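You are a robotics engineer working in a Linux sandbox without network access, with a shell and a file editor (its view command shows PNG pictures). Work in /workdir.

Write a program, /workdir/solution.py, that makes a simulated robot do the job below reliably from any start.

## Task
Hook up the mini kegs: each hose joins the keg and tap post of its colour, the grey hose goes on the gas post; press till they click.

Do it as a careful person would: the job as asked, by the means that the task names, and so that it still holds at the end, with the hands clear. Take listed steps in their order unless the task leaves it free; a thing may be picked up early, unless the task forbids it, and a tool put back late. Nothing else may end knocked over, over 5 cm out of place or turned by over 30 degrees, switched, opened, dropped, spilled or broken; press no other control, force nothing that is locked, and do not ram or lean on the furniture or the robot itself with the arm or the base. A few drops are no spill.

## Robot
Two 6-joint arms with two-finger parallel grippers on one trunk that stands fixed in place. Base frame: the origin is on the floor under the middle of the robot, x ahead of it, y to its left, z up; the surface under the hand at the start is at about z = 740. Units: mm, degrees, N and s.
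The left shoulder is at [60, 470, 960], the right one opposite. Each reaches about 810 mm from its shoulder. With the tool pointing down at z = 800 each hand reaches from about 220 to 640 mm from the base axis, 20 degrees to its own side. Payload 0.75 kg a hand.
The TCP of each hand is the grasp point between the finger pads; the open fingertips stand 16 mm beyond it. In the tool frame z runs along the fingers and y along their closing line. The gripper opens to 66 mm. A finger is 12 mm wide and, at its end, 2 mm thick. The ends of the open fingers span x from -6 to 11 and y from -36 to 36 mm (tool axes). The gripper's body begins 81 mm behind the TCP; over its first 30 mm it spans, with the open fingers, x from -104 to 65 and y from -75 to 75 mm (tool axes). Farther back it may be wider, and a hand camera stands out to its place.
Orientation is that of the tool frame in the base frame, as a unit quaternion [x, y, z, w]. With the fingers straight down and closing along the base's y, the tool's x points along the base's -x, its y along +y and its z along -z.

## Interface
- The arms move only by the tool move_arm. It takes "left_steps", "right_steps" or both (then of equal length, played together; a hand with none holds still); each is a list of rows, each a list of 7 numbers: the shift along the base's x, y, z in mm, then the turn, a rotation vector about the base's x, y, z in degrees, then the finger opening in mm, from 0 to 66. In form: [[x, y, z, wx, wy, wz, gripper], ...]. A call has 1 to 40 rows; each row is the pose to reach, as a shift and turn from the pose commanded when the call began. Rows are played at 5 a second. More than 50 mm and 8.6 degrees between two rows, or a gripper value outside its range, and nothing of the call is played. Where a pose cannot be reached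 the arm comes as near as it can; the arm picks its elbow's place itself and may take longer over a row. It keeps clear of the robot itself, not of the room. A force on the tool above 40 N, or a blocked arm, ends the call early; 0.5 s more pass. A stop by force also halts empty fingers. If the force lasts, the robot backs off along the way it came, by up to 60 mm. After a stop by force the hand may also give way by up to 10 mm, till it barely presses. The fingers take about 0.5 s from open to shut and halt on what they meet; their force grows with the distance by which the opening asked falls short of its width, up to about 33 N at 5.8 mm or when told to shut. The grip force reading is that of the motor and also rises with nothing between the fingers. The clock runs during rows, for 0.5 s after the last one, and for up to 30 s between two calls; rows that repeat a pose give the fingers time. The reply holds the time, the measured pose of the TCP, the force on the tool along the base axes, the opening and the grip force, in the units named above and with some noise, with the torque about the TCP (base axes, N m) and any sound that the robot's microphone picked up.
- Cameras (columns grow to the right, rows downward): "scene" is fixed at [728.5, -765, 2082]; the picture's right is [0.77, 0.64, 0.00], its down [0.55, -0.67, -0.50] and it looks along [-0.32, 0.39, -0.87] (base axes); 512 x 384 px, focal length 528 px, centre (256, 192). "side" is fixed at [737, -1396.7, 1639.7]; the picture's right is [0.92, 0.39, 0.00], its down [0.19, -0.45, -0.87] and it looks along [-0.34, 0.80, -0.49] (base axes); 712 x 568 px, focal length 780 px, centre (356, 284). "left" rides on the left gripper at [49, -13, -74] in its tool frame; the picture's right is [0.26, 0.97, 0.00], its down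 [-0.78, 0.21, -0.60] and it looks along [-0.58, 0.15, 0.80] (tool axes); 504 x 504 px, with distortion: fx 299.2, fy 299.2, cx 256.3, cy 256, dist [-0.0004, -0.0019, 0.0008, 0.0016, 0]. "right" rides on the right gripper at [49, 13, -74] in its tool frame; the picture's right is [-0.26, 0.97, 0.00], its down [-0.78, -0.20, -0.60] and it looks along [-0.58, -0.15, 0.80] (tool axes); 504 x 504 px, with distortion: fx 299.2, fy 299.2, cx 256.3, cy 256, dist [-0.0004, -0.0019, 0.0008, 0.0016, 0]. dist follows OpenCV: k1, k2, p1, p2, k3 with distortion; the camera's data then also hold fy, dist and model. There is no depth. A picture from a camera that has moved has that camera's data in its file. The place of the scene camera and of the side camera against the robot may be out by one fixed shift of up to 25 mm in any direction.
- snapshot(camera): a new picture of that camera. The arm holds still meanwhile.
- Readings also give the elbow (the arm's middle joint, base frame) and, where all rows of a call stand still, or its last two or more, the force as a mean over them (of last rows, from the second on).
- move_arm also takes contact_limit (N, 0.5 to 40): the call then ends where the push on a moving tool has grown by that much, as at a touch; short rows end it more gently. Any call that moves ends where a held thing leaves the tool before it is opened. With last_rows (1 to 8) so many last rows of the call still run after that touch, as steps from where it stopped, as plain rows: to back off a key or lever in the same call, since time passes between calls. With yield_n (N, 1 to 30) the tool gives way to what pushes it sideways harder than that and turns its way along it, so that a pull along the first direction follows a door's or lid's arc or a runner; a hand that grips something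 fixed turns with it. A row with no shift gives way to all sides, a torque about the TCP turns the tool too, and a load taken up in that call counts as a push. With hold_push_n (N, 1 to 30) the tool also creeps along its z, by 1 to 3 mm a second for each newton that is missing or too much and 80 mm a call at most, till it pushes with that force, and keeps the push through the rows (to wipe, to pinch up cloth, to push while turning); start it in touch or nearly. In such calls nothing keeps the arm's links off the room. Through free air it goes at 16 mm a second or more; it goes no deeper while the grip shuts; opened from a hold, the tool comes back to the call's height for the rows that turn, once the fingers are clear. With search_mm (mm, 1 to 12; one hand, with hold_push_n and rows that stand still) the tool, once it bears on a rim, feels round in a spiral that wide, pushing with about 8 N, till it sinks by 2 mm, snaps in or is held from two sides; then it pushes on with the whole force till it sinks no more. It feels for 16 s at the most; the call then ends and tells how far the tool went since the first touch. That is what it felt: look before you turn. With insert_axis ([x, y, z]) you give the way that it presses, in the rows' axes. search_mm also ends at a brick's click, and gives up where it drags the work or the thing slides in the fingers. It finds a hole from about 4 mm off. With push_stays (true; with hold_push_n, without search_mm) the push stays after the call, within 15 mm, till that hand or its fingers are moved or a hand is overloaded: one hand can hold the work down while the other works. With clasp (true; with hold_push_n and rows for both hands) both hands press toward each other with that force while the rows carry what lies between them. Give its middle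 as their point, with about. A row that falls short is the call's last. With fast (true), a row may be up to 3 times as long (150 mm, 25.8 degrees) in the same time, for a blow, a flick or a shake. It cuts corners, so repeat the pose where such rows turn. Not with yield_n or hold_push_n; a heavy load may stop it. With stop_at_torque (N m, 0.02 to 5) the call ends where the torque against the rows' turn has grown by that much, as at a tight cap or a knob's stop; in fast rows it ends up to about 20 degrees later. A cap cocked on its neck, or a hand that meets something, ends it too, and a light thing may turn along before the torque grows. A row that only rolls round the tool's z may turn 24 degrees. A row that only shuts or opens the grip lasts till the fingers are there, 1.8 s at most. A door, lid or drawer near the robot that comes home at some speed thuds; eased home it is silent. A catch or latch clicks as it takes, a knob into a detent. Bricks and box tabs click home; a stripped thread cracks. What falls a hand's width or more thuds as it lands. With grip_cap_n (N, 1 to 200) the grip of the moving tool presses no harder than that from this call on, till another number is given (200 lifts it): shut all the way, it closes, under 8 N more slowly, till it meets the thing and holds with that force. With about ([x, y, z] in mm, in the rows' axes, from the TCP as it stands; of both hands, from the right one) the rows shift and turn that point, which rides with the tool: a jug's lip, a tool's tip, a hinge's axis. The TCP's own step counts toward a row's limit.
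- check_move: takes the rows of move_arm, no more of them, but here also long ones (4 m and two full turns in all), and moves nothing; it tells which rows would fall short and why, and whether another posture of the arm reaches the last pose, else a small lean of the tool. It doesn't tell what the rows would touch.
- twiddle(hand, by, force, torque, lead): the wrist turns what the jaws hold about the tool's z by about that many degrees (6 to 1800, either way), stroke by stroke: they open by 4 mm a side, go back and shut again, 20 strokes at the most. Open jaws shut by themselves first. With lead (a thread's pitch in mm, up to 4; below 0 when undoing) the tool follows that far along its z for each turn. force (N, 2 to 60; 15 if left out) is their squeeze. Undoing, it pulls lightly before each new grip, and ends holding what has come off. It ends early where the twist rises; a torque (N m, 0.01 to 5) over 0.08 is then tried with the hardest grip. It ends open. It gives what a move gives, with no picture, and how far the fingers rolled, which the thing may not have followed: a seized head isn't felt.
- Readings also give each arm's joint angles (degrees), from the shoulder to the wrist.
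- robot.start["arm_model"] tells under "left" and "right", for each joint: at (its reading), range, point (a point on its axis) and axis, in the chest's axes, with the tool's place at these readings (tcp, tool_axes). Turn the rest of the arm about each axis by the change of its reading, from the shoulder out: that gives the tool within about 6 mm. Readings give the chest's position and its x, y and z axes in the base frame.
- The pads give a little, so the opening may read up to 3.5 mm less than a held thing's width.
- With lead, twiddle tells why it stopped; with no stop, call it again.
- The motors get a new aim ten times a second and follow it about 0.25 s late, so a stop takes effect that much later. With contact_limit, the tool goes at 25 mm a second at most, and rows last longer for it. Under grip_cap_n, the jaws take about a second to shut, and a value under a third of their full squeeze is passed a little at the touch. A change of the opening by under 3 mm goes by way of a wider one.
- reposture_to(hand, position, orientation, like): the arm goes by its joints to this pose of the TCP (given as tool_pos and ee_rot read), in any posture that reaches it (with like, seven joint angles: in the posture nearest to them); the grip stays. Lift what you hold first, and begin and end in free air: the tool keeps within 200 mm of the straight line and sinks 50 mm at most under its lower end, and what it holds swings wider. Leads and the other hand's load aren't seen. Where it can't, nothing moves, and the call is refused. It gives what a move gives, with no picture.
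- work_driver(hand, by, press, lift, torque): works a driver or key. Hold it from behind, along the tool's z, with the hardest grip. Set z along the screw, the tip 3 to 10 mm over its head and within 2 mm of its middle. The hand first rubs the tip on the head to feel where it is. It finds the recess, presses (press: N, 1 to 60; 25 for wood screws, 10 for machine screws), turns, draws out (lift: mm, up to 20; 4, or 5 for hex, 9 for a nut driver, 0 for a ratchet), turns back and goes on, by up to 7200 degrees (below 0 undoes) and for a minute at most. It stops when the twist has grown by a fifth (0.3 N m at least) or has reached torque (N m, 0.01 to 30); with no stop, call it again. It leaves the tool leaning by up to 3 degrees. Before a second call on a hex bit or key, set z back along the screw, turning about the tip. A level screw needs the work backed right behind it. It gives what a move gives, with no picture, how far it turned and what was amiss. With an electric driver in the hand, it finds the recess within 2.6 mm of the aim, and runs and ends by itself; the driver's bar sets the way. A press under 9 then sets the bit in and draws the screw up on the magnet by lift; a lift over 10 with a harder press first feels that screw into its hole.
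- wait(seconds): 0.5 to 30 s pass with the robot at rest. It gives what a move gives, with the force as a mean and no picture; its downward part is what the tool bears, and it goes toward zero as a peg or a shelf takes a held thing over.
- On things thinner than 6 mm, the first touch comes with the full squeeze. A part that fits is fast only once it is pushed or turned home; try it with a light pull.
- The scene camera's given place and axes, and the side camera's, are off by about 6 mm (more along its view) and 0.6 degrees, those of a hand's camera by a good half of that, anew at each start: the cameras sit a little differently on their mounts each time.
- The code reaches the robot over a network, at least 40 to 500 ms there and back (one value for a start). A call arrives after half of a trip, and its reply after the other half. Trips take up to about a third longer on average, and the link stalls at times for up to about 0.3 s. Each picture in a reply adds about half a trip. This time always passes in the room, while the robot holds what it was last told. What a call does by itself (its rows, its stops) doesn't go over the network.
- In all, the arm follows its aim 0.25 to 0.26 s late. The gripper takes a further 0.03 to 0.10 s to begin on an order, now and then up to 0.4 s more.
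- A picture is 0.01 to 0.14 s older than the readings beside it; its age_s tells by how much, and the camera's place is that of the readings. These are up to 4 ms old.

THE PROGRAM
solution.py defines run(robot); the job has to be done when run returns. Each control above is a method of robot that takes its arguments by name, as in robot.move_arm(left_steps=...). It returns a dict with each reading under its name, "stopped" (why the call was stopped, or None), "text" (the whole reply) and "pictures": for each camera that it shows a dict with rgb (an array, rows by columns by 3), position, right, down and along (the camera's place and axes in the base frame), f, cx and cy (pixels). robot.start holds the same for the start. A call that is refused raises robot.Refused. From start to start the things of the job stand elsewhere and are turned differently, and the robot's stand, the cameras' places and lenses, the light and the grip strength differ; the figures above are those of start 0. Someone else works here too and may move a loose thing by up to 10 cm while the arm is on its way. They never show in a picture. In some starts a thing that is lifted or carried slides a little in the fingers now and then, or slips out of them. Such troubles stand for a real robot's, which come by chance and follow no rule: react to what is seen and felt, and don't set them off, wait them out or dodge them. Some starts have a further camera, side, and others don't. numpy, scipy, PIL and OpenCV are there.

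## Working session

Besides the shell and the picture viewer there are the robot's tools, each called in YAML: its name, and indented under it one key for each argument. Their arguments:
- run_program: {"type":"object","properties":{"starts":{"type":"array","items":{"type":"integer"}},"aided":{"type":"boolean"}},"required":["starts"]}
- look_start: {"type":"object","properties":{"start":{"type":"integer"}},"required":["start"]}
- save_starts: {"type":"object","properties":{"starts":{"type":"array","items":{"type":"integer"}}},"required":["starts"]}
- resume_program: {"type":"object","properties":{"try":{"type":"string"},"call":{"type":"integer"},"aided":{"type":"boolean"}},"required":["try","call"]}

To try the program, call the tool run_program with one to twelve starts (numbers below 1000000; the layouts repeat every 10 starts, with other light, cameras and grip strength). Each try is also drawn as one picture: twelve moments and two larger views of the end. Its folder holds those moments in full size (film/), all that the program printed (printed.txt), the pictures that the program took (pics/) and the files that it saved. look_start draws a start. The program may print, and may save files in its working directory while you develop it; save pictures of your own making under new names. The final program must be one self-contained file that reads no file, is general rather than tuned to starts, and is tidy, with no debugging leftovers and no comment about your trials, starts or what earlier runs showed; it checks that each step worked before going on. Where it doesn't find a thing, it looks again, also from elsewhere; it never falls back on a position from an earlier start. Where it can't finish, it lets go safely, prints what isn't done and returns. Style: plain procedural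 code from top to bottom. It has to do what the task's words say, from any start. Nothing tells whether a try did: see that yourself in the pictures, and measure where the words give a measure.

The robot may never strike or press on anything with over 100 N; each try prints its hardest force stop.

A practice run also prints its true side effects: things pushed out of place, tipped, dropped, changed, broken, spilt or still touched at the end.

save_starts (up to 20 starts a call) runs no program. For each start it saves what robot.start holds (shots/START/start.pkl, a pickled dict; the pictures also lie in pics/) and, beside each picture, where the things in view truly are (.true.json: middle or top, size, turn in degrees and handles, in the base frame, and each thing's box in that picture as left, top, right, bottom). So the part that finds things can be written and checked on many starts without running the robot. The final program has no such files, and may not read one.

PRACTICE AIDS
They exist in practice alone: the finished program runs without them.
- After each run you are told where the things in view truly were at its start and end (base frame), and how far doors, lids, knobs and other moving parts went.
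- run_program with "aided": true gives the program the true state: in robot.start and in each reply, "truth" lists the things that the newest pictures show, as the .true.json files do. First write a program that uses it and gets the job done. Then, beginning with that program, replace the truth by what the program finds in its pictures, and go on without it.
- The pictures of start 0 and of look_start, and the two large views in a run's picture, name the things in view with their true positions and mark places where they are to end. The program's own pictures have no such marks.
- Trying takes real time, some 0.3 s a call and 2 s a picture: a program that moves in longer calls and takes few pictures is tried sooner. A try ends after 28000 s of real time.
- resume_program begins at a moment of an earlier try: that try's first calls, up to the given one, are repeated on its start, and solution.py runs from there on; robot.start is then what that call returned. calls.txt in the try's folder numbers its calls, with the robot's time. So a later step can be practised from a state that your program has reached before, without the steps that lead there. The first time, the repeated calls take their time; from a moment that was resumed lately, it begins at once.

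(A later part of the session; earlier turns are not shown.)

run_program:
  starts: [120,121,122,123,124,125,126,127,128,129]
  aided: true

```text
start 120: the program ran to its end; ended at 1302 s after 766 calls; force stops 0; side effects: none; picture: runs/021_start120/film.png
truly, at the start (base frame, mm): yellow hose middle [305.0, -104.0, 753.0]; yellow hose plug middle [301.0, 207.0, 763.0], turned -25.0 degrees; yellow hose plug middle [304.0, -352.0, 763.0], turned 31.0 degrees; red hose middle [299.0, 1.0, 757.0]; red hose plug middle [313.0, 250.0, 762.0], turned -124.0 degrees; red hose plug middle [320.0, -308.0, 763.0], turned 160.0 degrees; blue hose middle [407.0, -65.0, 752.0]; blue hose plug middle [379.0, 185.0, 762.0], turned 120.0 degrees; blue hose plug middle [377.0, -372.0, 764.0], turned 159.0 degrees; grey gas hose middle [432.0, -476.0, 806.0]; grey hose plug middle [347.0, -365.0, 766.0], turned 57.0 degrees
truly, at the end (base frame, mm): yellow hose middle [413.0, -117.0, 849.0]; yellow hose plug middle [481.0, 92.0, 941.0], turned -119.0 degrees; yellow hose plug middle [480.0, -310.0, 845.0], turned -90.0 degrees; red hose middle [438.0, -160.0, 834.0]; red hose plug middle [489.0, -43.0, 941.0], turned 43.0 degrees; red hose plug middle [432.0, -308.0, 803.0], turned -71.0 degrees; blue hose middle [426.0, -35.0, 841.0]; blue hose plug middle [484.0, 215.0, 941.0], turned -13.0 degrees; blue hose plug middle [480.0, -240.0, 845.0], turned -95.0 degrees; grey gas hose middle [459.0, -407.0, 851.0]; grey hose plug middle [483.0, -376.0, 847.0], turned -150.0 degrees
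Not hooked up: red tap

start 121: the program ran to its end; ended at 557 s after 356 calls; force stops 0; side effects: none; picture: runs/021_start121/film.png
truly, at the start (base frame, mm): yellow hose middle [257.0, -33.0, 752.0]; yellow hose plug middle [304.0, 233.0, 762.0], turned -93.0 degrees; yellow hose plug middle [305.0, -327.0, 762.0], turned -129.0 degrees; red hose middle [385.0, 161.0, 750.0]; red hose plug middle [430.0, 357.0, 762.0], turned 163.0 degrees; red hose plug middle [362.0, -146.0, 762.0], turned -177.0 degrees; blue hose middle [394.0, 91.0, 755.0]; blue hose plug middle [354.0, 342.0, 762.0], turned 149.0 degrees; blue hose plug middle [445.0, -201.0, 762.0], turned -114.0 degrees; grey gas hose middle [477.0, -468.0, 800.0]; grey hose plug middle [332.0, -435.0, 762.0], turned 59.0 degrees
truly, at the end (base frame, mm): yellow hose middle [436.0, -40.0, 842.0]; yellow hose plug middle [530.0, 142.0, 942.0], turned -120.0 degrees; yellow hose plug middle [530.0, -260.0, 845.0], turned -90.0 degrees; red hose middle [416.0, -25.0, 820.0]; red hose plug middle [531.0, 13.0, 941.0], turned -131.0 degrees; red hose plug middle [530.0, -120.0, 845.0], turned -91.0 degrees; blue hose middle [502.0, 81.0, 878.0]; blue hose plug middle [530.0, 270.0, 941.0], turned -91.0 degrees; blue hose plug middle [530.0, -189.0, 845.0], turned -102.0 degrees; grey gas hose middle [490.0, -405.0, 827.0]; grey hose plug middle [530.0, -330.0, 845.0], turned -90.0 degrees
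All plugs have clicked home.

start 122: the program ran to its end; ended at 671 s after 356 calls; force stops 1, the hardest at 40 N; side effects: none; picture: runs/021_start122/film.png
truly, at the start (base frame, mm): yellow hose middle [310.0, -6.0, 756.0]; yellow hose plug middle [304.0, 281.0, 762.0], turned -74.0 degrees; yellow hose plug middle [314.0, -280.0, 762.0], turned 85.0 degrees; red hose middle [325.0, 227.0, 749.0]; red hose plug middle [321.0, 504.0, 762.0], turned 5.0 degrees; red hose plug middle [362.0, 161.0, 762.0], turned 19.0 degrees; blue hose middle [382.0, 20.0, 752.0]; blue hose plug middle [420.0, 282.0, 762.0], turned -83.0 degrees; blue hose plug middle [465.0, -248.0, 762.0], turned -111.0 degrees; grey gas hose middle [507.0, -373.0, 800.0]; grey hose plug middle [409.0, -282.0, 762.0], turned 84.0 degrees
truly, at the end (base frame, mm): yellow hose middle [432.0, -32.0, 854.0]; yellow hose plug middle [530.0, 189.0, 941.0], turned -91.0 degrees; yellow hose plug middle [532.0, -207.0, 845.0], turned -137.0 degrees; red hose middle [436.0, 37.0, 821.0]; red hose plug middle [531.0, 62.0, 941.0], turned -120.0 degrees; red hose plug middle [531.0, -69.0, 845.0], turned -101.0 degrees; blue hose middle [456.0, 90.0, 852.0]; blue hose plug middle [530.0, 320.0, 941.0], turned -90.0 degrees; blue hose plug middle [530.0, -140.0, 845.0], turned -90.0 degrees; grey gas hose middle [469.0, -351.0, 845.0]; grey hose plug middle [530.0, -280.0, 845.0], turned -94.0 degrees
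All plugs have clicked home.

start 123: the program ran to its end; ended at 924 s after 498 calls; force stops 1, the hardest at 50 N; side effects: none; picture: runs/021_start123/film.png
truly, at the start (base frame, mm): yellow hose middle [311.0, -130.0, 754.0]; yellow hose plug middle [306.0, 178.0, 763.0], turned -32.0 degrees; yellow hose plug middle [312.0, -382.0, 762.0], turned 38.0 degrees; red hose middle [356.0, 92.0, 754.0]; red hose plug middle [305.0, 346.0, 762.0], turned -95.0 degrees; red hose plug middle [462.0, -202.0, 763.0], turned -153.0 degrees; blue hose middle [422.0, 4.0, 757.0]; blue hose plug middle [358.0, 289.0, 763.0], turned 79.0 degrees; blue hose plug middle [450.0, -257.0, 762.0], turned 5.0 degrees; grey gas hose middle [463.0, -397.0, 816.0]; grey hose plug middle [452.0, -301.0, 762.0], turned -123.0 degrees
truly, at the end (base frame, mm): yellow hose middle [511.0, -167.0, 874.0]; yellow hose plug middle [533.0, 85.0, 941.0], turned -27.0 degrees; yellow hose plug middle [530.0, -312.0, 846.0], turned -79.0 degrees; red hose middle [485.0, -257.0, 833.0]; red hose plug middle [530.0, -42.0, 941.0], turned -73.0 degrees; red hose plug middle [469.0, -277.0, 756.0], turned -176.0 degrees; blue hose middle [507.0, -35.0, 915.0]; blue hose plug middle [533.0, 215.0, 941.0], turned -19.0 degrees; blue hose plug middle [531.0, -241.0, 845.0], turned -78.0 degrees; grey gas hose middle [503.0, -449.0, 825.0]; grey hose plug middle [531.0, -379.0, 845.0], turned -105.0 degrees
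All plugs have clicked home.

start 124: the program ran to its end; ended at 667 s after 345 calls; force stops 4, the hardest at 40 N; side effects: none; picture: runs/021_start124/film.png
truly, at the start (base frame, mm): yellow hose middle [371.0, -222.0, 752.0]; yellow hose plug middle [455.0, -46.0, 762.0], turned 162.0 degrees; yellow hose plug middle [275.0, -471.0, 762.0], turned 81.0 degrees; red hose middle [350.0, -154.0, 751.0]; red hose plug middle [367.0, 143.0, 762.0], turned 7.0 degrees; red hose plug middle [362.0, -413.0, 762.0], turned -113.0 degrees; blue hose middle [390.0, -193.0, 749.0]; blue hose plug middle [422.0, 78.0, 762.0], turned -40.0 degrees; blue hose plug middle [422.0, -475.0, 763.0], turned -151.0 degrees; grey gas hose middle [477.0, -480.0, 819.0]; grey hose plug middle [457.0, -389.0, 762.0], turned -150.0 degrees
truly, at the end (base frame, mm): yellow hose middle [463.0, -189.0, 839.0]; yellow hose plug middle [531.0, -7.0, 941.0], turned -130.0 degrees; yellow hose plug middle [531.0, -408.0, 845.0], turned -121.0 degrees; red hose middle [464.0, -148.0, 832.0]; red hose plug middle [532.0, -144.0, 941.0], turned -46.0 degrees; red hose plug middle [532.0, -268.0, 848.0], turned -122.0 degrees; blue hose middle [456.0, -94.0, 846.0]; blue hose plug middle [530.0, 120.0, 941.0], turned -91.0 degrees; blue hose plug middle [531.0, -337.0, 845.0], turned -122.0 degrees; grey gas hose middle [517.0, -547.0, 823.0]; grey hose plug middle [531.0, -479.0, 845.0], turned -106.0 degrees
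All plugs have clicked home.

start 125: the program ran to its end; ended at 946 s after 530 calls; force stops 2, the hardest at 40 N; side effects: keg hose yellow a was dropped, not set down; keg hose gas b was dropped, not set down; picture: runs/021_start125/film.png
truly, at the start (base frame, mm): yellow hose middle [280.0, -115.0, 749.0]; yellow hose plug middle [311.0, 178.0, 762.0], turned 25.0 degrees; yellow hose plug middle [304.0, -378.0, 762.0], turned -109.0 degrees; red hose middle [395.0, -34.0, 751.0]; red hose plug middle [371.0, 247.0, 762.0], turned 90.0 degrees; red hose plug middle [408.0, -287.0, 762.0], turned -42.0 degrees; blue hose middle [455.0, 59.0, 753.0]; blue hose plug middle [358.0, 290.0, 762.0], turned 101.0 degrees; blue hose plug middle [450.0, -248.0, 762.0], turned 178.0 degrees; grey gas hose middle [519.0, -472.0, 801.0]; grey hose plug middle [425.0, -394.0, 762.0], turned 100.0 degrees
truly, at the end (base frame, mm): yellow hose middle [465.0, -117.0, 814.0]; yellow hose plug middle [650.0, -6.0, 755.0], turned 136.0 degrees; yellow hose plug middle [530.0, -310.0, 845.0], turned -88.0 degrees; red hose middle [425.0, -90.0, 869.0]; red hose plug middle [535.0, -45.0, 941.0], turned 0.0 degrees; red hose plug middle [532.0, -166.0, 845.0], turned -149.0 degrees; blue hose middle [466.0, 8.0, 852.0]; blue hose plug middle [530.0, 220.0, 941.0], turned -88.0 degrees; blue hose plug middle [530.0, -240.0, 845.0], turned -93.0 degrees; grey gas hose middle [485.0, -488.0, 817.0]; grey hose plug middle [417.0, -506.0, 758.0], turned -177.0 degrees
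Not hooked up: yellow keg, grey tap

start 126: the program ran to its end; ended at 763 s after 481 calls; force stops 8, the hardest at 40 N; side effects: none; picture: runs/021_start126/film.png
truly, at the start (base frame, mm): yellow hose middle [293.0, 33.0, 754.0]; yellow hose plug middle [305.0, 286.0, 762.0], turned -137.0 degrees; yellow hose plug middle [354.0, -250.0, 762.0], turned -97.0 degrees; red hose middle [398.0, 120.0, 750.0]; red hose plug middle [413.0, 376.0, 762.0], turned 120.0 degrees; red hose plug middle [418.0, -134.0, 762.0], turned -40.0 degrees; blue hose middle [415.0, 36.0, 761.0]; blue hose plug middle [425.0, 285.0, 762.0], turned -149.0 degrees; blue hose plug middle [426.0, -273.0, 763.0], turned 165.0 degrees; grey gas hose middle [407.0, -320.0, 846.0]; grey hose plug middle [297.0, -253.0, 763.0], turned -96.0 degrees
truly, at the end (base frame, mm): yellow hose middle [475.0, 15.0, 868.0]; yellow hose plug middle [533.0, 186.0, 941.0], turned -20.0 degrees; yellow hose plug middle [531.0, -208.0, 845.0], turned -117.0 degrees; red hose middle [496.0, -89.0, 853.0]; red hose plug middle [536.0, 56.0, 941.0], turned 20.0 degrees; red hose plug middle [536.0, -75.0, 845.0], turned 20.0 degrees; blue hose middle [524.0, 45.0, 884.0]; blue hose plug middle [533.0, 315.0, 941.0], turned -27.0 degrees; blue hose plug middle [531.0, -139.0, 847.0], turned -108.0 degrees; grey gas hose middle [570.0, -313.0, 867.0]; grey hose plug middle [530.0, -281.0, 845.0], turned -78.0 degrees
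All plugs have clicked home.

start 127: the program ran to its end; ended at 662 s after 306 calls; force stops 0; side effects: none; picture: runs/021_start127/film.png
truly, at the start (base frame, mm): yellow hose middle [333.0, -23.0, 749.0]; yellow hose plug middle [323.0, 275.0, 762.0], turned -8.0 degrees; yellow hose plug middle [453.0, -290.0, 762.0], turned -138.0 degrees; red hose middle [336.0, -67.0, 754.0]; red hose plug middle [366.0, 243.0, 763.0], turned -18.0 degrees; red hose plug middle [363.0, -317.0, 762.0], turned -58.0 degrees; blue hose middle [475.0, 190.0, 754.0]; blue hose plug middle [419.0, 465.0, 762.0], turned 74.0 degrees; blue hose plug middle [432.0, -76.0, 762.0], turned 83.0 degrees; grey gas hose middle [417.0, -448.0, 821.0]; grey hose plug middle [343.0, -393.0, 762.0], turned -111.0 degrees
truly, at the end (base frame, mm): yellow hose middle [442.0, -106.0, 824.0]; yellow hose plug middle [533.0, 86.0, 941.0], turned -37.0 degrees; yellow hose plug middle [531.0, -307.0, 845.0], turned -130.0 degrees; red hose middle [441.0, -41.0, 824.0]; red hose plug middle [532.0, -37.0, 941.0], turned -139.0 degrees; red hose plug middle [531.0, -168.0, 845.0], turned -120.0 degrees; blue hose middle [467.0, 1.0, 842.0]; blue hose plug middle [530.0, 220.0, 941.0], turned -89.0 degrees; blue hose plug middle [531.0, -238.0, 845.0], turned -121.0 degrees; grey gas hose middle [514.0, -452.0, 823.0]; grey hose plug middle [531.0, -379.0, 845.0], turned -104.0 degrees
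All plugs have clicked home.

start 128: the program ran to its end; ended at 2463 s after 1767 calls; force stops 22, the hardest at 43 N; side effects: none; picture: runs/021_start128/film.png
truly, at the start (base frame, mm): yellow hose middle [382.0, -1.0, 759.0]; yellow hose plug middle [312.0, 153.0, 762.0], turned 171.0 degrees; yellow hose plug middle [310.0, -285.0, 762.0], turned 136.0 degrees; red hose middle [360.0, -74.0, 753.0]; red hose plug middle [367.0, 241.0, 763.0], turned 4.0 degrees; red hose plug middle [364.0, -317.0, 762.0], turned -13.0 degrees; blue hose middle [400.0, -197.0, 751.0]; blue hose plug middle [441.0, 44.0, 763.0], turned -12.0 degrees; blue hose plug middle [451.0, -256.0, 763.0], turned 90.0 degrees; grey gas hose middle [526.0, -500.0, 801.0]; grey hose plug middle [462.0, -392.0, 762.0], turned 43.0 degrees
truly, at the end (base frame, mm): yellow hose middle [431.0, -68.0, 779.0]; yellow hose plug middle [399.0, 35.0, 762.0], turned -124.0 degrees; yellow hose plug middle [532.0, -307.0, 845.0], turned -137.0 degrees; red hose middle [496.0, 13.0, 856.0]; red hose plug middle [379.0, 250.0, 762.0], turned 50.0 degrees; red hose plug middle [531.0, -172.0, 845.0], turned -76.0 degrees; blue hose middle [536.0, -66.0, 897.0]; blue hose plug middle [536.0, 215.0, 941.0], turned 16.0 degrees; blue hose plug middle [537.0, -235.0, 847.0], turned 158.0 degrees; grey gas hose middle [526.0, -500.0, 801.0]; grey hose plug middle [462.0, -392.0, 762.0], turned 43.0 degrees
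Not hooked up: red keg, yellow keg, grey tap

start 129: the program ran to its end; ended at 125 s after 60 calls; force stops 0; side effects: none; picture: runs/021_start129/film.png
truly, at the start (base frame, mm): yellow hose middle [275.0, 25.0, 749.0]; yellow hose plug middle [351.0, 308.0, 762.0], turned -33.0 degrees; yellow hose plug middle [349.0, -247.0, 762.0], turned -126.0 degrees; red hose middle [298.0, 136.0, 753.0]; red hose plug middle [277.0, 430.0, 762.0], turned 59.0 degrees; red hose plug middle [322.0, -131.0, 762.0], turned -78.0 degrees; blue hose middle [420.0, 116.0, 751.0]; blue hose plug middle [427.0, 287.0, 762.0], turned 153.0 degrees; blue hose plug middle [447.0, -148.0, 762.0], turned -154.0 degrees; grey gas hose middle [453.0, -341.0, 809.0]; grey hose plug middle [453.0, -266.0, 762.0], turned -112.0 degrees
truly, at the end (base frame, mm): yellow hose middle [275.0, 25.0, 749.0]; yellow hose plug middle [351.0, 308.0, 762.0], turned -33.0 degrees; yellow hose plug middle [349.0, -247.0, 762.0], turned -126.0 degrees; red hose middle [298.0, 136.0, 753.0]; red hose plug middle [277.0, 430.0, 762.0], turned 59.0 degrees; red hose plug middle [322.0, -131.0, 762.0], turned -78.0 degrees; blue hose middle [420.0, 116.0, 751.0]; blue hose plug middle [427.0, 287.0, 762.0], turned 153.0 degrees; blue hose plug middle [447.0, -148.0, 762.0], turned -154.0 degrees; grey gas hose middle [453.0, -341.0, 809.0]; grey hose plug middle [453.0, -266.0, 762.0], turned -112.0 degrees
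Nothing is hooked up: the posts were not found.
```

```bash
cd /workdir; ls; ls runs | tail -30; wc -l src/*.py; cat build.sh; cat dev/brief.sh; df -h . | tail -1
```

```text
__pycache__
build.sh
cache
dev
pics
runs
shots
solution.py
src
src_v2
start0
v
xbuild.sh
007_start6
007_start7
007_start8
007_start9
009_start5
010_start5
011_start5
011_start8
012_start5
013_start5
014_start105
015_start105
016_start100
016_start101
016_start102
016_start103
016_start104
018_start100
019_start100
020_start110
021_start120
021_start121
021_start122
021_start123
021_start124
021_start125
021_start126
021_start127
021_start128
021_start129
   62 src/p0_head.py
  163 src/p1_arm.py
  192 src/p2_calib.py
  170 src/p3_find.py
  191 src/p4_plugs.py
  312 src/p5_plan.py
  355 src/p6_act.py
 1445 total
#!/bin/bash
cd /workdir; cat src/p*.py > solution.py; [ "$1" = dev ] && cat dev/trace.py >> solution.py; python -m pyflakes solution.py 2>/dev/null; python -m py_compile solution.py; wc -l solution.py
#!/bin/bash
# short digest of run logs
for d in /workdir/runs/$1*; do echo "== $(basename $d)"; grep -E "FAILED|!|PRESS False|put down|SEARCH|END|None|STAND|settle off|grip (0|[0-9]|1[0-9]|2[5-9]|3[0-9])\.|n1[0-9]$" $d/dbg.txt | cut -c1-${2:-200}; done
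/dev/vda        252G  3.0G   79G   4% /
```

```bash
cd /workdir; cat src/p0_head.py src/p1_arm.py src/p2_calib.py
```

```text
"""Hook up the mini kegs: press each hose's plugs onto the posts of its colour.

Units are mm, degrees and N. A pose is a pair (position, rotation matrix) in the base frame.
"Read" poses are what the motors report; "true" poses are corrected by the calibration.
"""
import cv2
import numpy as np
from scipy.spatial.transform import Rotation

HANDS = ('left', 'right')
UP = np.array([0.0, 0.0, 1.0])
TABLE = 740.0


# ---------------------------------------------------------------- geometry

def unit(v):
    return v / np.linalg.norm(v, axis=-1, keepdims=True)


def wrap(angle):
    return (angle + 180.0) % 360.0 - 180.0


def ramp(value, low, high):
    return np.clip((value - low) / (high - low), 0, 1)


def heading(v):
    return np.degrees(np.arctan2(v[1], v[0]))


def towards(angle):
    return np.array([np.cos(np.radians(angle)), np.sin(np.radians(angle)), 0.0])


def angle_between(a, b):
    return np.degrees(np.arccos(np.clip(unit(a) @ unit(b), -1, 1)))


def rot_z(angle):
    c, s = np.cos(np.radians(angle)), np.sin(np.radians(angle))
    return np.array([[c, -s, 0], [s, c, 0], [0, 0, 1]])


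def rot_y(angle):
    c, s = np.cos(np.radians(angle)), np.sin(np.radians(angle))
    return np.array([[c, 0, s], [0, 1, 0], [-s, 0, c]])


def turn(vector):
    return cv2.Rodrigues(np.radians(np.asarray(vector, float)))[0]


def turn_vector(matrix):
    return Rotation.from_matrix(matrix).as_rotvec(degrees=True)


def leaning(azimuth, lean):
    """Tool axes with the fingers pointing down and, by `lean`, towards `azimuth`."""
    return rot_z(azimuth) @ rot_y(180.0 - lean)


# ---------------------------------------------------------------- the arms

JOINTS = [0, 1, 3, 4, 5, 6]
# How far each joint's command runs ahead before friction lets the joint follow.
SLACK = np.array([0.12, 0.7, 0.22, 0.2, 0.15, 0.1])
STIFFNESS = np.array([5.0, 5.0, 5.5, 1.5, 1.5, 1.5])  # N m per degree


def make_arm(start, hand):
    """Link lengths, camera mount and running state of one arm."""
    model = start['arm_model'][hand]
    points, joints = np.array(model['point']), np.array(model['at'])[JOINTS]
    sign = np.sign(model['axis'][0][2])
    upper = points[3] - points[1]
    arm = dict(hand=hand, sign=sign, shoulder=points[1] + start['chest position'],
               upper=np.linalg.norm(upper), fore=np.linalg.norm(points[5] - points[3]),
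               tool=np.linalg.norm(model['tcp'] - points[5]),
               crank=np.degrees(np.arctan2(upper @ towards(sign * joints[0]), upper[2])) - joints[1],
               limits=np.array(model['range'])[JOINTS], error=np.zeros(12), slack=np.zeros(6), grip=66.0, clicked=False)
    take_readings(arm, start)
    arm['command'] = arm['read']
    picture, axes = start['pictures'][hand], np.array(model['tool_axes']).T
    arm['mount'] = (axes.T @ (picture['position'] - arm['read'][0]), square(axes.T @ picture_axes(picture)))
    return arm


def square(matrix):
    u, _, v = np.linalg.svd(matrix)
    return u @ v


def picture_axes(picture):
    return square(np.array([picture['right'], picture['down'], picture['along']]).T)


def take_readings(arm, reply):
    hand = arm['hand']
    arm['read'] = (np.array(reply[hand + '_tool_pos'], float), Rotation.from_quat(reply[hand + '_ee_rot']).as_matrix())
    arm['joints'] = np.array(reply[hand + '_joint angles'])[JOINTS]
    arm['force'] = np.array(reply[hand + '_contact_force'], float)
    arm['opening'] = reply[hand + '_opening']


def forward(arm, q):
    """Tool pose at the joint angles q."""
    sign = arm['sign']
    base = rot_z(sign * q[0])
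    fore = base @ rot_y(q[1] + q[2])
    axes = fore @ rot_z(sign * q[3]) @ rot_y(q[4]) @ rot_z(sign * q[5])
    elbow = arm['shoulder'] + arm['upper'] * (base @ rot_y(q[1] + arm['crank']))[:, 2]
    return elbow + arm['fore'] * fore[:, 2] + arm['tool'] * axes[:, 2], axes


def inverse(arm, pose):
    """Joint angles for a tool pose, with the elbow up and the wrist bent down; None where the arm is too short."""
    sign, upper, fore = arm['sign'], arm['upper'], arm['fore']
    wrist = pose[0] - arm['tool'] * pose[1][:, 2] - arm['shoulder']
    span = np.linalg.norm(wrist)
    if not 100 < span < upper + fore - 1:
        return None
    elbow = np.degrees(np.arccos((span ** 2 - upper ** 2 - fore ** 2) / (2 * upper * fore)))
    rise = np.degrees(np.arctan2(np.hypot(*wrist[:2]), wrist[2])
                      - np.arccos((span ** 2 + upper ** 2 - fore ** 2) / (2 * span * upper)))
    rest = (rot_z(heading(wrist)) @ rot_y(rise + elbow)).T @ pose[1]
    roll, pitch = heading(rest[:, 2]), np.degrees(np.arccos(np.clip(rest[2, 2], -1, 1)))
    spin = heading([-rest[2, 0], rest[2, 1]])
    return np.array([sign * heading(wrist), rise - arm['crank'], elbow + arm['crank'], sign * roll, pitch, sign * spin])


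def corrected(arm, pose, q, error=None):
    """The true tool pose that belongs to a read pose taken at about the joint angles q."""
    error = arm['error'] if error is None else error
    (p0, r0), (p1, r1) = forward(arm, q), forward(arm, q + error[:6])
    change = r1 @ r0.T
    return p1 + change @ (pose[0] - p0), change @ pose[1]


def tool_pose(arm):
    return corrected(arm, arm['read'], arm['joints'])


def joints_for(arm, pose):
    """Joint readings that bring the tool truly to a pose, or None if it is not well within reach."""
    q = inverse(arm, pose)
    if q is None:
        return None
    q = q - arm['error'][:6]
    inside = np.all(q > arm['limits'][:, 0] + 4) and np.all(q < arm['limits'][:, 1] - 4)
    return q if inside and q[2] > arm['crank'] + 16 and q[4] > 14 else None


def rows_through(arm, poses, grip):
    here = arm['command']
    return [[*map(float, p - here[0]), *map(float, turn_vector(r @ here[1].T)), float(grip)] for p, r in poses]


def play(robot, arms, paths):
    """Send the hands named in `paths` through their read poses, one row each; returns the last reply."""
    count = max(len(path) for path in paths.values())
    paths = {hand: path + path[-1:] * (count - len(path)) for hand, path in paths.items()}
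    for first in range(0, count, 40):
        parts = {hand: path[first:first + 40] for hand, path in paths.items()}
        steps = {hand + '_steps': rows_through(arms[hand], part, arms[hand]['grip']) for hand, part in parts.items()}
        reply = robot.move_arm(**steps)
        if 'out of reach' in reply['text']:
            reply = dict(reply, stopped='out of reach')
        for arm in arms.values():
            take_readings(arm, reply)
        for hand, part in parts.items():
            arm = arms[hand]
            last = [q for pose in [arm['command'], *part][-5:] if (q := inverse(arm, pose)) is not None]
            for change in np.diff(last, axis=0) if last else ():
                arm['slack'] = np.clip(arm['slack'] + change, -SLACK, SLACK)
            arm['command'] = arm['read'] if reply['stopped'] else part[-1]
            arm['clicked'] |= any(sound in str(reply.get('heard')) for sound in ('snap', 'click'))
        if reply['stopped']:
            break
    return reply


def straight(first, last, step=30.0):
    """Poses along a straight line, without the first."""
    shift, change = last[0] - first[0], turn_vector(last[1] @ first[1].T)
    count = int(max(1, np.ceil(np.linalg.norm(shift) / step), np.ceil(np.linalg.norm(change) / 8.2)))
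    return [(first[0] + shift * k / count, turn(change * k / count) @ first[1]) for k in range(1, count + 1)]


def by_joints(arm, goals, step=35.0):
    """Read poses that take the arm through the joint angles in `goals`, each joint at an even pace."""
    first = inverse(arm, arm['command'])
    first = arm['joints'] if first is None else first
    path = [arm['command']]
    for begin, goal in zip([first, *goals], goals):
        knots = path[-1:] + [forward(arm, q) for q in np.linspace(begin, goal, 61)[1:]]
        cost = np.cumsum([max(np.linalg.norm(b[0] - a[0]) / step, np.linalg.norm(turn_vector(b[1] @ a[1].T)) / 6.5)
                          for a, b in zip(knots, knots[1:])])
        count = int(np.ceil(cost[-1] + 1e-6))
        for k in range(1, count + 1):
            path += straight(path[-1], knots[1 + min(59, np.searchsorted(cost, cost[-1] * k / count))], 45.0)
        path += path[-1:]
    return path[1:]


def steer(robot, arms, arm, goal, step=10.0):
    """One move to a true pose near by, which allows for the arm's sag and for the slack in its joints."""
    wanted, now, aim = (inverse(arm, pose) for pose in (goal, arm['read'], arm['command']))
    if wanted is None:
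        return None
    wanted = wanted - arm['error'][:6]
    now, aim = (arm['joints'] if q is None else q for q in (now, aim))
    change = wanted - now
    take_up = (np.sign(change) * SLACK - arm['slack']) * ramp(np.abs(change), 0.03, 0.15)
    return play(robot, arms, {arm['hand']: straight(arm['command'], forward(arm, aim + change + take_up), step)})


def deflection(arm, point, force):
    """How far beyond their places the joints must be commanded to exert a force at a point of the tool."""
    place, axes = forward(arm, arm['joints'])
    local = axes.T @ (point - tool_pose(arm)[0])
    moved = [forward(arm, arm['joints'] + change) for change in np.eye(6) * np.degrees(1e-4)]
    levers = np.array([p + r @ local - place - axes @ local for p, r in moved]) * 10
    return levers @ force / STIFFNESS

# ---------------------------------------------------------------- pictures and calibration

# Survey poses of the left hand (x, y, z, azimuth, lean); the right hand's are their mirror image.
SURVEY = [(330, 20, 1000, 0, 0), (320, 130, 950, -25, -10), (300, 280, 950, 5, -15), (330, 430, 990, 20, -10),
          (430, 440, 1000, -75, 0), (450, 320, 1015, -5, 35), (400, 250, 1000, 65, 10), (460, 270, 1015, -50, 25),
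          (450, 190, 1015, 20, 8), (440, 100, 1015, -35, 15)]


def look(robot, arm):
    """An undistorted picture from a hand's camera, with the read tool pose at which it was taken."""
    picture = robot.snapshot(camera=arm['hand'])['pictures'][arm['hand']]
    lens = np.array([[picture['f'], 0, picture['cx']], [0, picture.get('fy', picture['f']), picture['cy']], [0, 0, 1]])
    rgb = cv2.undistort(np.ascontiguousarray(picture['rgb']), lens, np.array(picture.get('dist', [0.0] * 5)))
    axes = picture_axes(picture) @ arm['mount'][1].T
    view = dict(hand=arm['hand'], rgb=rgb, focal=np.diag(lens)[:2], centre=lens[:2, 2], joints=arm['joints'],
                read=(picture['position'] - axes @ arm['mount'][0], axes), opening=arm['opening'])
    place_view(arm, view)
    return view


def camera_pose(arm, view, error):
    """True tool pose and true camera pose of a view, for given joint offsets and mount errors."""
    place, axes = corrected(arm, view['read'], view['joints'], error)
    return (place, axes), (place + axes @ (arm['mount'][0] + error[9:]), axes @ turn(error[6:9]) @ arm['mount'][1])


def place_view(arm, view):
    view['tool'], view['camera'] = camera_pose(arm, view, arm['error'])


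def project(view, points, camera=None):
    """Pixels of points; what is behind the camera lands far outside the picture."""
    place, axes = camera or view['camera']
    local = (points - place) @ axes
    return np.where(local[..., 2:] > 5, local[..., :2] / np.maximum(local[..., 2:], 5), -9) * view['focal'] + view['centre']


def rays(view, pixels, camera=None):
    flat = (pixels - view['centre']) / view['focal']
    return np.concatenate([flat, np.ones_like(flat[..., :1])], -1) @ (camera or view['camera'])[1].T


def on_level(view, pixels, height, camera=None):
    """Where the lines of sight through pixels meet a level plane."""
    place, along = (camera or view['camera'])[0], rays(view, pixels, camera)
    return place + along * (height - place[2]) / np.minimum(along[..., 2:], -1e-3)


def sample(image, pixels):
    """Interpolated values of an image at an array of pixels; zero outside."""
    flat = pixels.reshape(-1, 2).astype(np.float32)
    padded = np.concatenate([flat, np.zeros((-len(flat) % 1024, 2), np.float32)]).reshape(-1, 1024, 2)
    values = cv2.remap(image, padded, None, cv2.INTER_LINEAR)
    return values.reshape(-1, *image.shape[2:])[:len(flat)].reshape(*pixels.shape[:-1], *image.shape[2:])


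def level_grid(x_range, y_range, height, step):
    x, y = np.meshgrid(np.arange(*x_range, step), np.arange(*y_range, step), indexing='ij')
    return np.stack([x, y, np.full(x.shape, height)], -1).astype(np.float32)


def grain_features(view):
    """Features of the table's grain, found in the picture as it would look from straight above."""
    y = view['camera'][0][1]
    pixels = project(view, level_grid((220, 720), (y - 330, y + 330), TABLE, 1.0)).astype(np.float32)
    top = np.log(cv2.GaussianBlur(sample(view['rgb'], pixels), (0, 0), 0.8).astype(np.float32) + 4)
    light, tint = top.mean(2), top[..., :2] - top[..., 1:]
    lit = light > np.percentile(light, 95) - 0.8
    mask = lit & (np.linalg.norm(tint - np.median(tint[lit], axis=0), axis=2) < 0.22)
    mask = cv2.erode(cv2.morphologyEx(mask.astype(np.uint8), cv2.MORPH_CLOSE, np.ones((3, 3))), np.ones((9, 9)))
    smooth = cv2.GaussianBlur(light * mask, (0, 0), 7) / (cv2.GaussianBlur(mask.astype(np.float32), (0, 0), 7) + 1e-4)
    grain = np.clip(128 + 1500 * cv2.GaussianBlur((light - smooth) * mask, (0, 0), 0.7), 0, 255).astype(np.uint8)
    keys, codes = cv2.SIFT_create(1500, contrastThreshold=0.02).detectAndCompute(grain, cv2.erode(mask, np.ones((7, 7))))
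    if len(keys) < 20:
        return None
    found = sample(pixels, np.array([key.pt for key in keys])).astype(float)
    return found, on_level(view, found, TABLE)[:, :2], codes


def match_grain(first, second):
    """Pixels in two views that show the same spots of the table."""
    if first is None or second is None:
        return None
    gaps = 2 * 512.0 ** 2 - 2 * first[2] @ second[2].T
    gaps[np.abs(first[1][:, None, 1] - second[1][None, :, 1]) > 130] = 1e9
    best = np.argpartition(gaps, 1, axis=1)[:, :2]
    near = np.take_along_axis(gaps, best, 1)
    a = np.flatnonzero((near[:, 0] < 0.64 * near[:, 1]) & (near[:, 0] <= gaps.min(0)[best[:, 0]]))
    b = best[a, 0]
    if len(a) < 12:
        return None
    plane, agree = cv2.findHomography(first[1][a], second[1][b], cv2.RANSAC, 1.5)
    if plane is None or agree.sum() < 12:
        return None
    keep = np.flatnonzero(agree)
    stretch = np.linalg.lstsq(np.c_[first[1][a[keep]], np.ones(len(keep))], second[1][b[keep]], rcond=None)[0][:2]
    if np.abs(stretch - np.eye(2)).max() > 0.45:
        return None
    keep = keep[::1 + len(keep) // 50]
    return first[0][a[keep]], second[0][b[keep]]


def robust_fit(residuals, guess, spread, scales, begin=None, step=1e-2):
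    """Gauss-Newton fit of values that lie within about `spread` of `guess`, with outliers beyond `scales` muted."""
    values = (guess if begin is None else begin).copy()
    for scale in scales:
        base = residuals(values)
        slope = np.array([residuals(values + step * e) - base for e in np.eye(len(values))]).T / step
        weighted = slope.T / (1 + (base / scale) ** 2)
        values -= np.linalg.solve(weighted @ slope + np.diag(spread ** -2.0),
                                  weighted @ base + (values - guess) / spread ** 2)
    return values


def finger_corners(side, opening, length):
    """Corners of a finger's end in the tool frame: [tip, back][far inner, near inner, near outer, far outer]."""
    corners = np.array([[(-1.7 - 0.349 * back, 0.1 + 0.094 * back, 16 - back), (8.2 + 0.199 * back, 0.1 + 0.094 * back, 16 - back),
                         (8.2 + 0.199 * back, 1.85 + 0.444 * back, 16 - back), (-1.7 - 0.349 * back, 1.85 + 0.444 * back, 16 - back)]
                        for back in (0, length)])
    return (corners + [0, opening / 2, 0]) * [1, side, 1]


def finger_lines(arm, view, error):
    """The six straight edges of the fingers' outline in the picture: a point, the run and the normal of each."""
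    corners = np.array([finger_corners(side, view['opening'], 30) for side in (-1, 1)])
    ends = project(view, corners[:, [[0, 1], [0, 0], [0, 1]], [[2, 2], [0, 1], [0, 0]]].reshape(6, 2, 3),
                   (arm['mount'][0] + error[9:], turn(error[6:9]) @ arm['mount'][1]))
    run = ends[:, 1:] - ends[:, :1]
    return ends[:, :1], run, unit(run[..., ::-1] * [1, -1])


def fit_mount(arm, views):
    """Errors of the camera's mount, from the dark fingers that stand at the same place in all views."""
    picture = np.percentile([view['rgb'].max(2) for view in views], 70, axis=0).astype(np.float32)
    error, spread = np.zeros(12), np.array([1] * 6 + [0.4] * 3 + [5] * 3)
    for reach in (30, 20, 8, 4):
        first, run, normal = finger_lines(arm, views[0], error)
        points, steps = first + run * np.linspace(0.3, 0.8, 8)[:, None], np.arange(-reach, reach + 0.1, 0.5)
        profile = sample(picture, points[:, :, None] + normal[:, :, None] * steps[:, None])
        slope = np.abs(profile[..., 4:] - profile[..., :-4])
        weight = np.maximum(slope - 0.6 * slope.max(-1, keepdims=True), 1e-6)
        edges = points + normal * (weight @ steps[2:-2] / weight.sum(-1))[..., None]

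        def residuals(trial):
            first, _, normal = finger_lines(arm, views[0], trial)
            return 3 * np.sum((edges - first) * normal, -1).ravel()

        error = robust_fit(residuals, np.zeros(12), spread, [3 * reach, reach, reach / 2], error)
    return error if np.median(np.abs(residuals(error))) < 1.5 else None


def calibrate(arms, views):
    """Fit both arms' joint offsets and camera mounts so that all views agree on the table's grain."""
    features = [grain_features(view) for view in views]
    pairs = [(a, b, match_grain(features[a], features[b])) for a in range(len(views)) for b in range(a)]
    pairs = [pair for pair in pairs if pair[2] is not None]
    if any(sum(views[a]['hand'] == views[b]['hand'] == hand for a, b, _ in pairs) < 8 for hand in HANDS):
        return False

    def residuals(values):
        errors = dict(zip(HANDS, values.reshape(2, 12)))
        cameras = [camera_pose(arms[view['hand']], view, errors[view['hand']])[1] for view in views]
        return np.concatenate([project(views[b], on_level(views[a], seen[0], TABLE, cameras[a]), cameras[b]) - seen[1]
                               for a, b, seen in pairs]).ravel()

    mounts = [fit_mount(arms[hand], [view for view in views if view['hand'] == hand]) for hand in HANDS]
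    if any(mount is None for mount in mounts):
        return False
    spread = np.tile([0.7, 0.5, 0.5, 3, 3, 3, 0.02, 0.02, 0.02, 0.05, 0.05, 0.05], 2)
    values = robust_fit(residuals, np.concatenate(mounts), spread, [100, 40, 15, 6, 3, 1.5, 1, 1])
    for hand, error in zip(HANDS, values.reshape(2, 12)):
        arms[hand]['error'] = error
    for view in views:
        place_view(arms[view['hand']], view)
    return np.median(np.abs(residuals(values))) < 1.0


def mirrored(arm, x, y, z, azimuth, lean):
    side = np.sign(arm['shoulder'][1])
    return np.array([x, side * y, z], float), leaning(side * azimuth, lean)


def survey(robot, arms):
    """Pictures of the whole table by both hands, which keep out of step so as to stay apart."""
    views = []
    for k in range(len(SURVEY)):
        spots = dict(left=SURVEY[k], right=SURVEY[(k + 4) % len(SURVEY)])
        play(robot, arms, {hand: by_joints(arm, [joints_for(arm, mirrored(arm, *spots[hand]))]) for hand, arm in arms.items()})
        views += [look(robot, arm) for arm in arms.values()]
    return views
```

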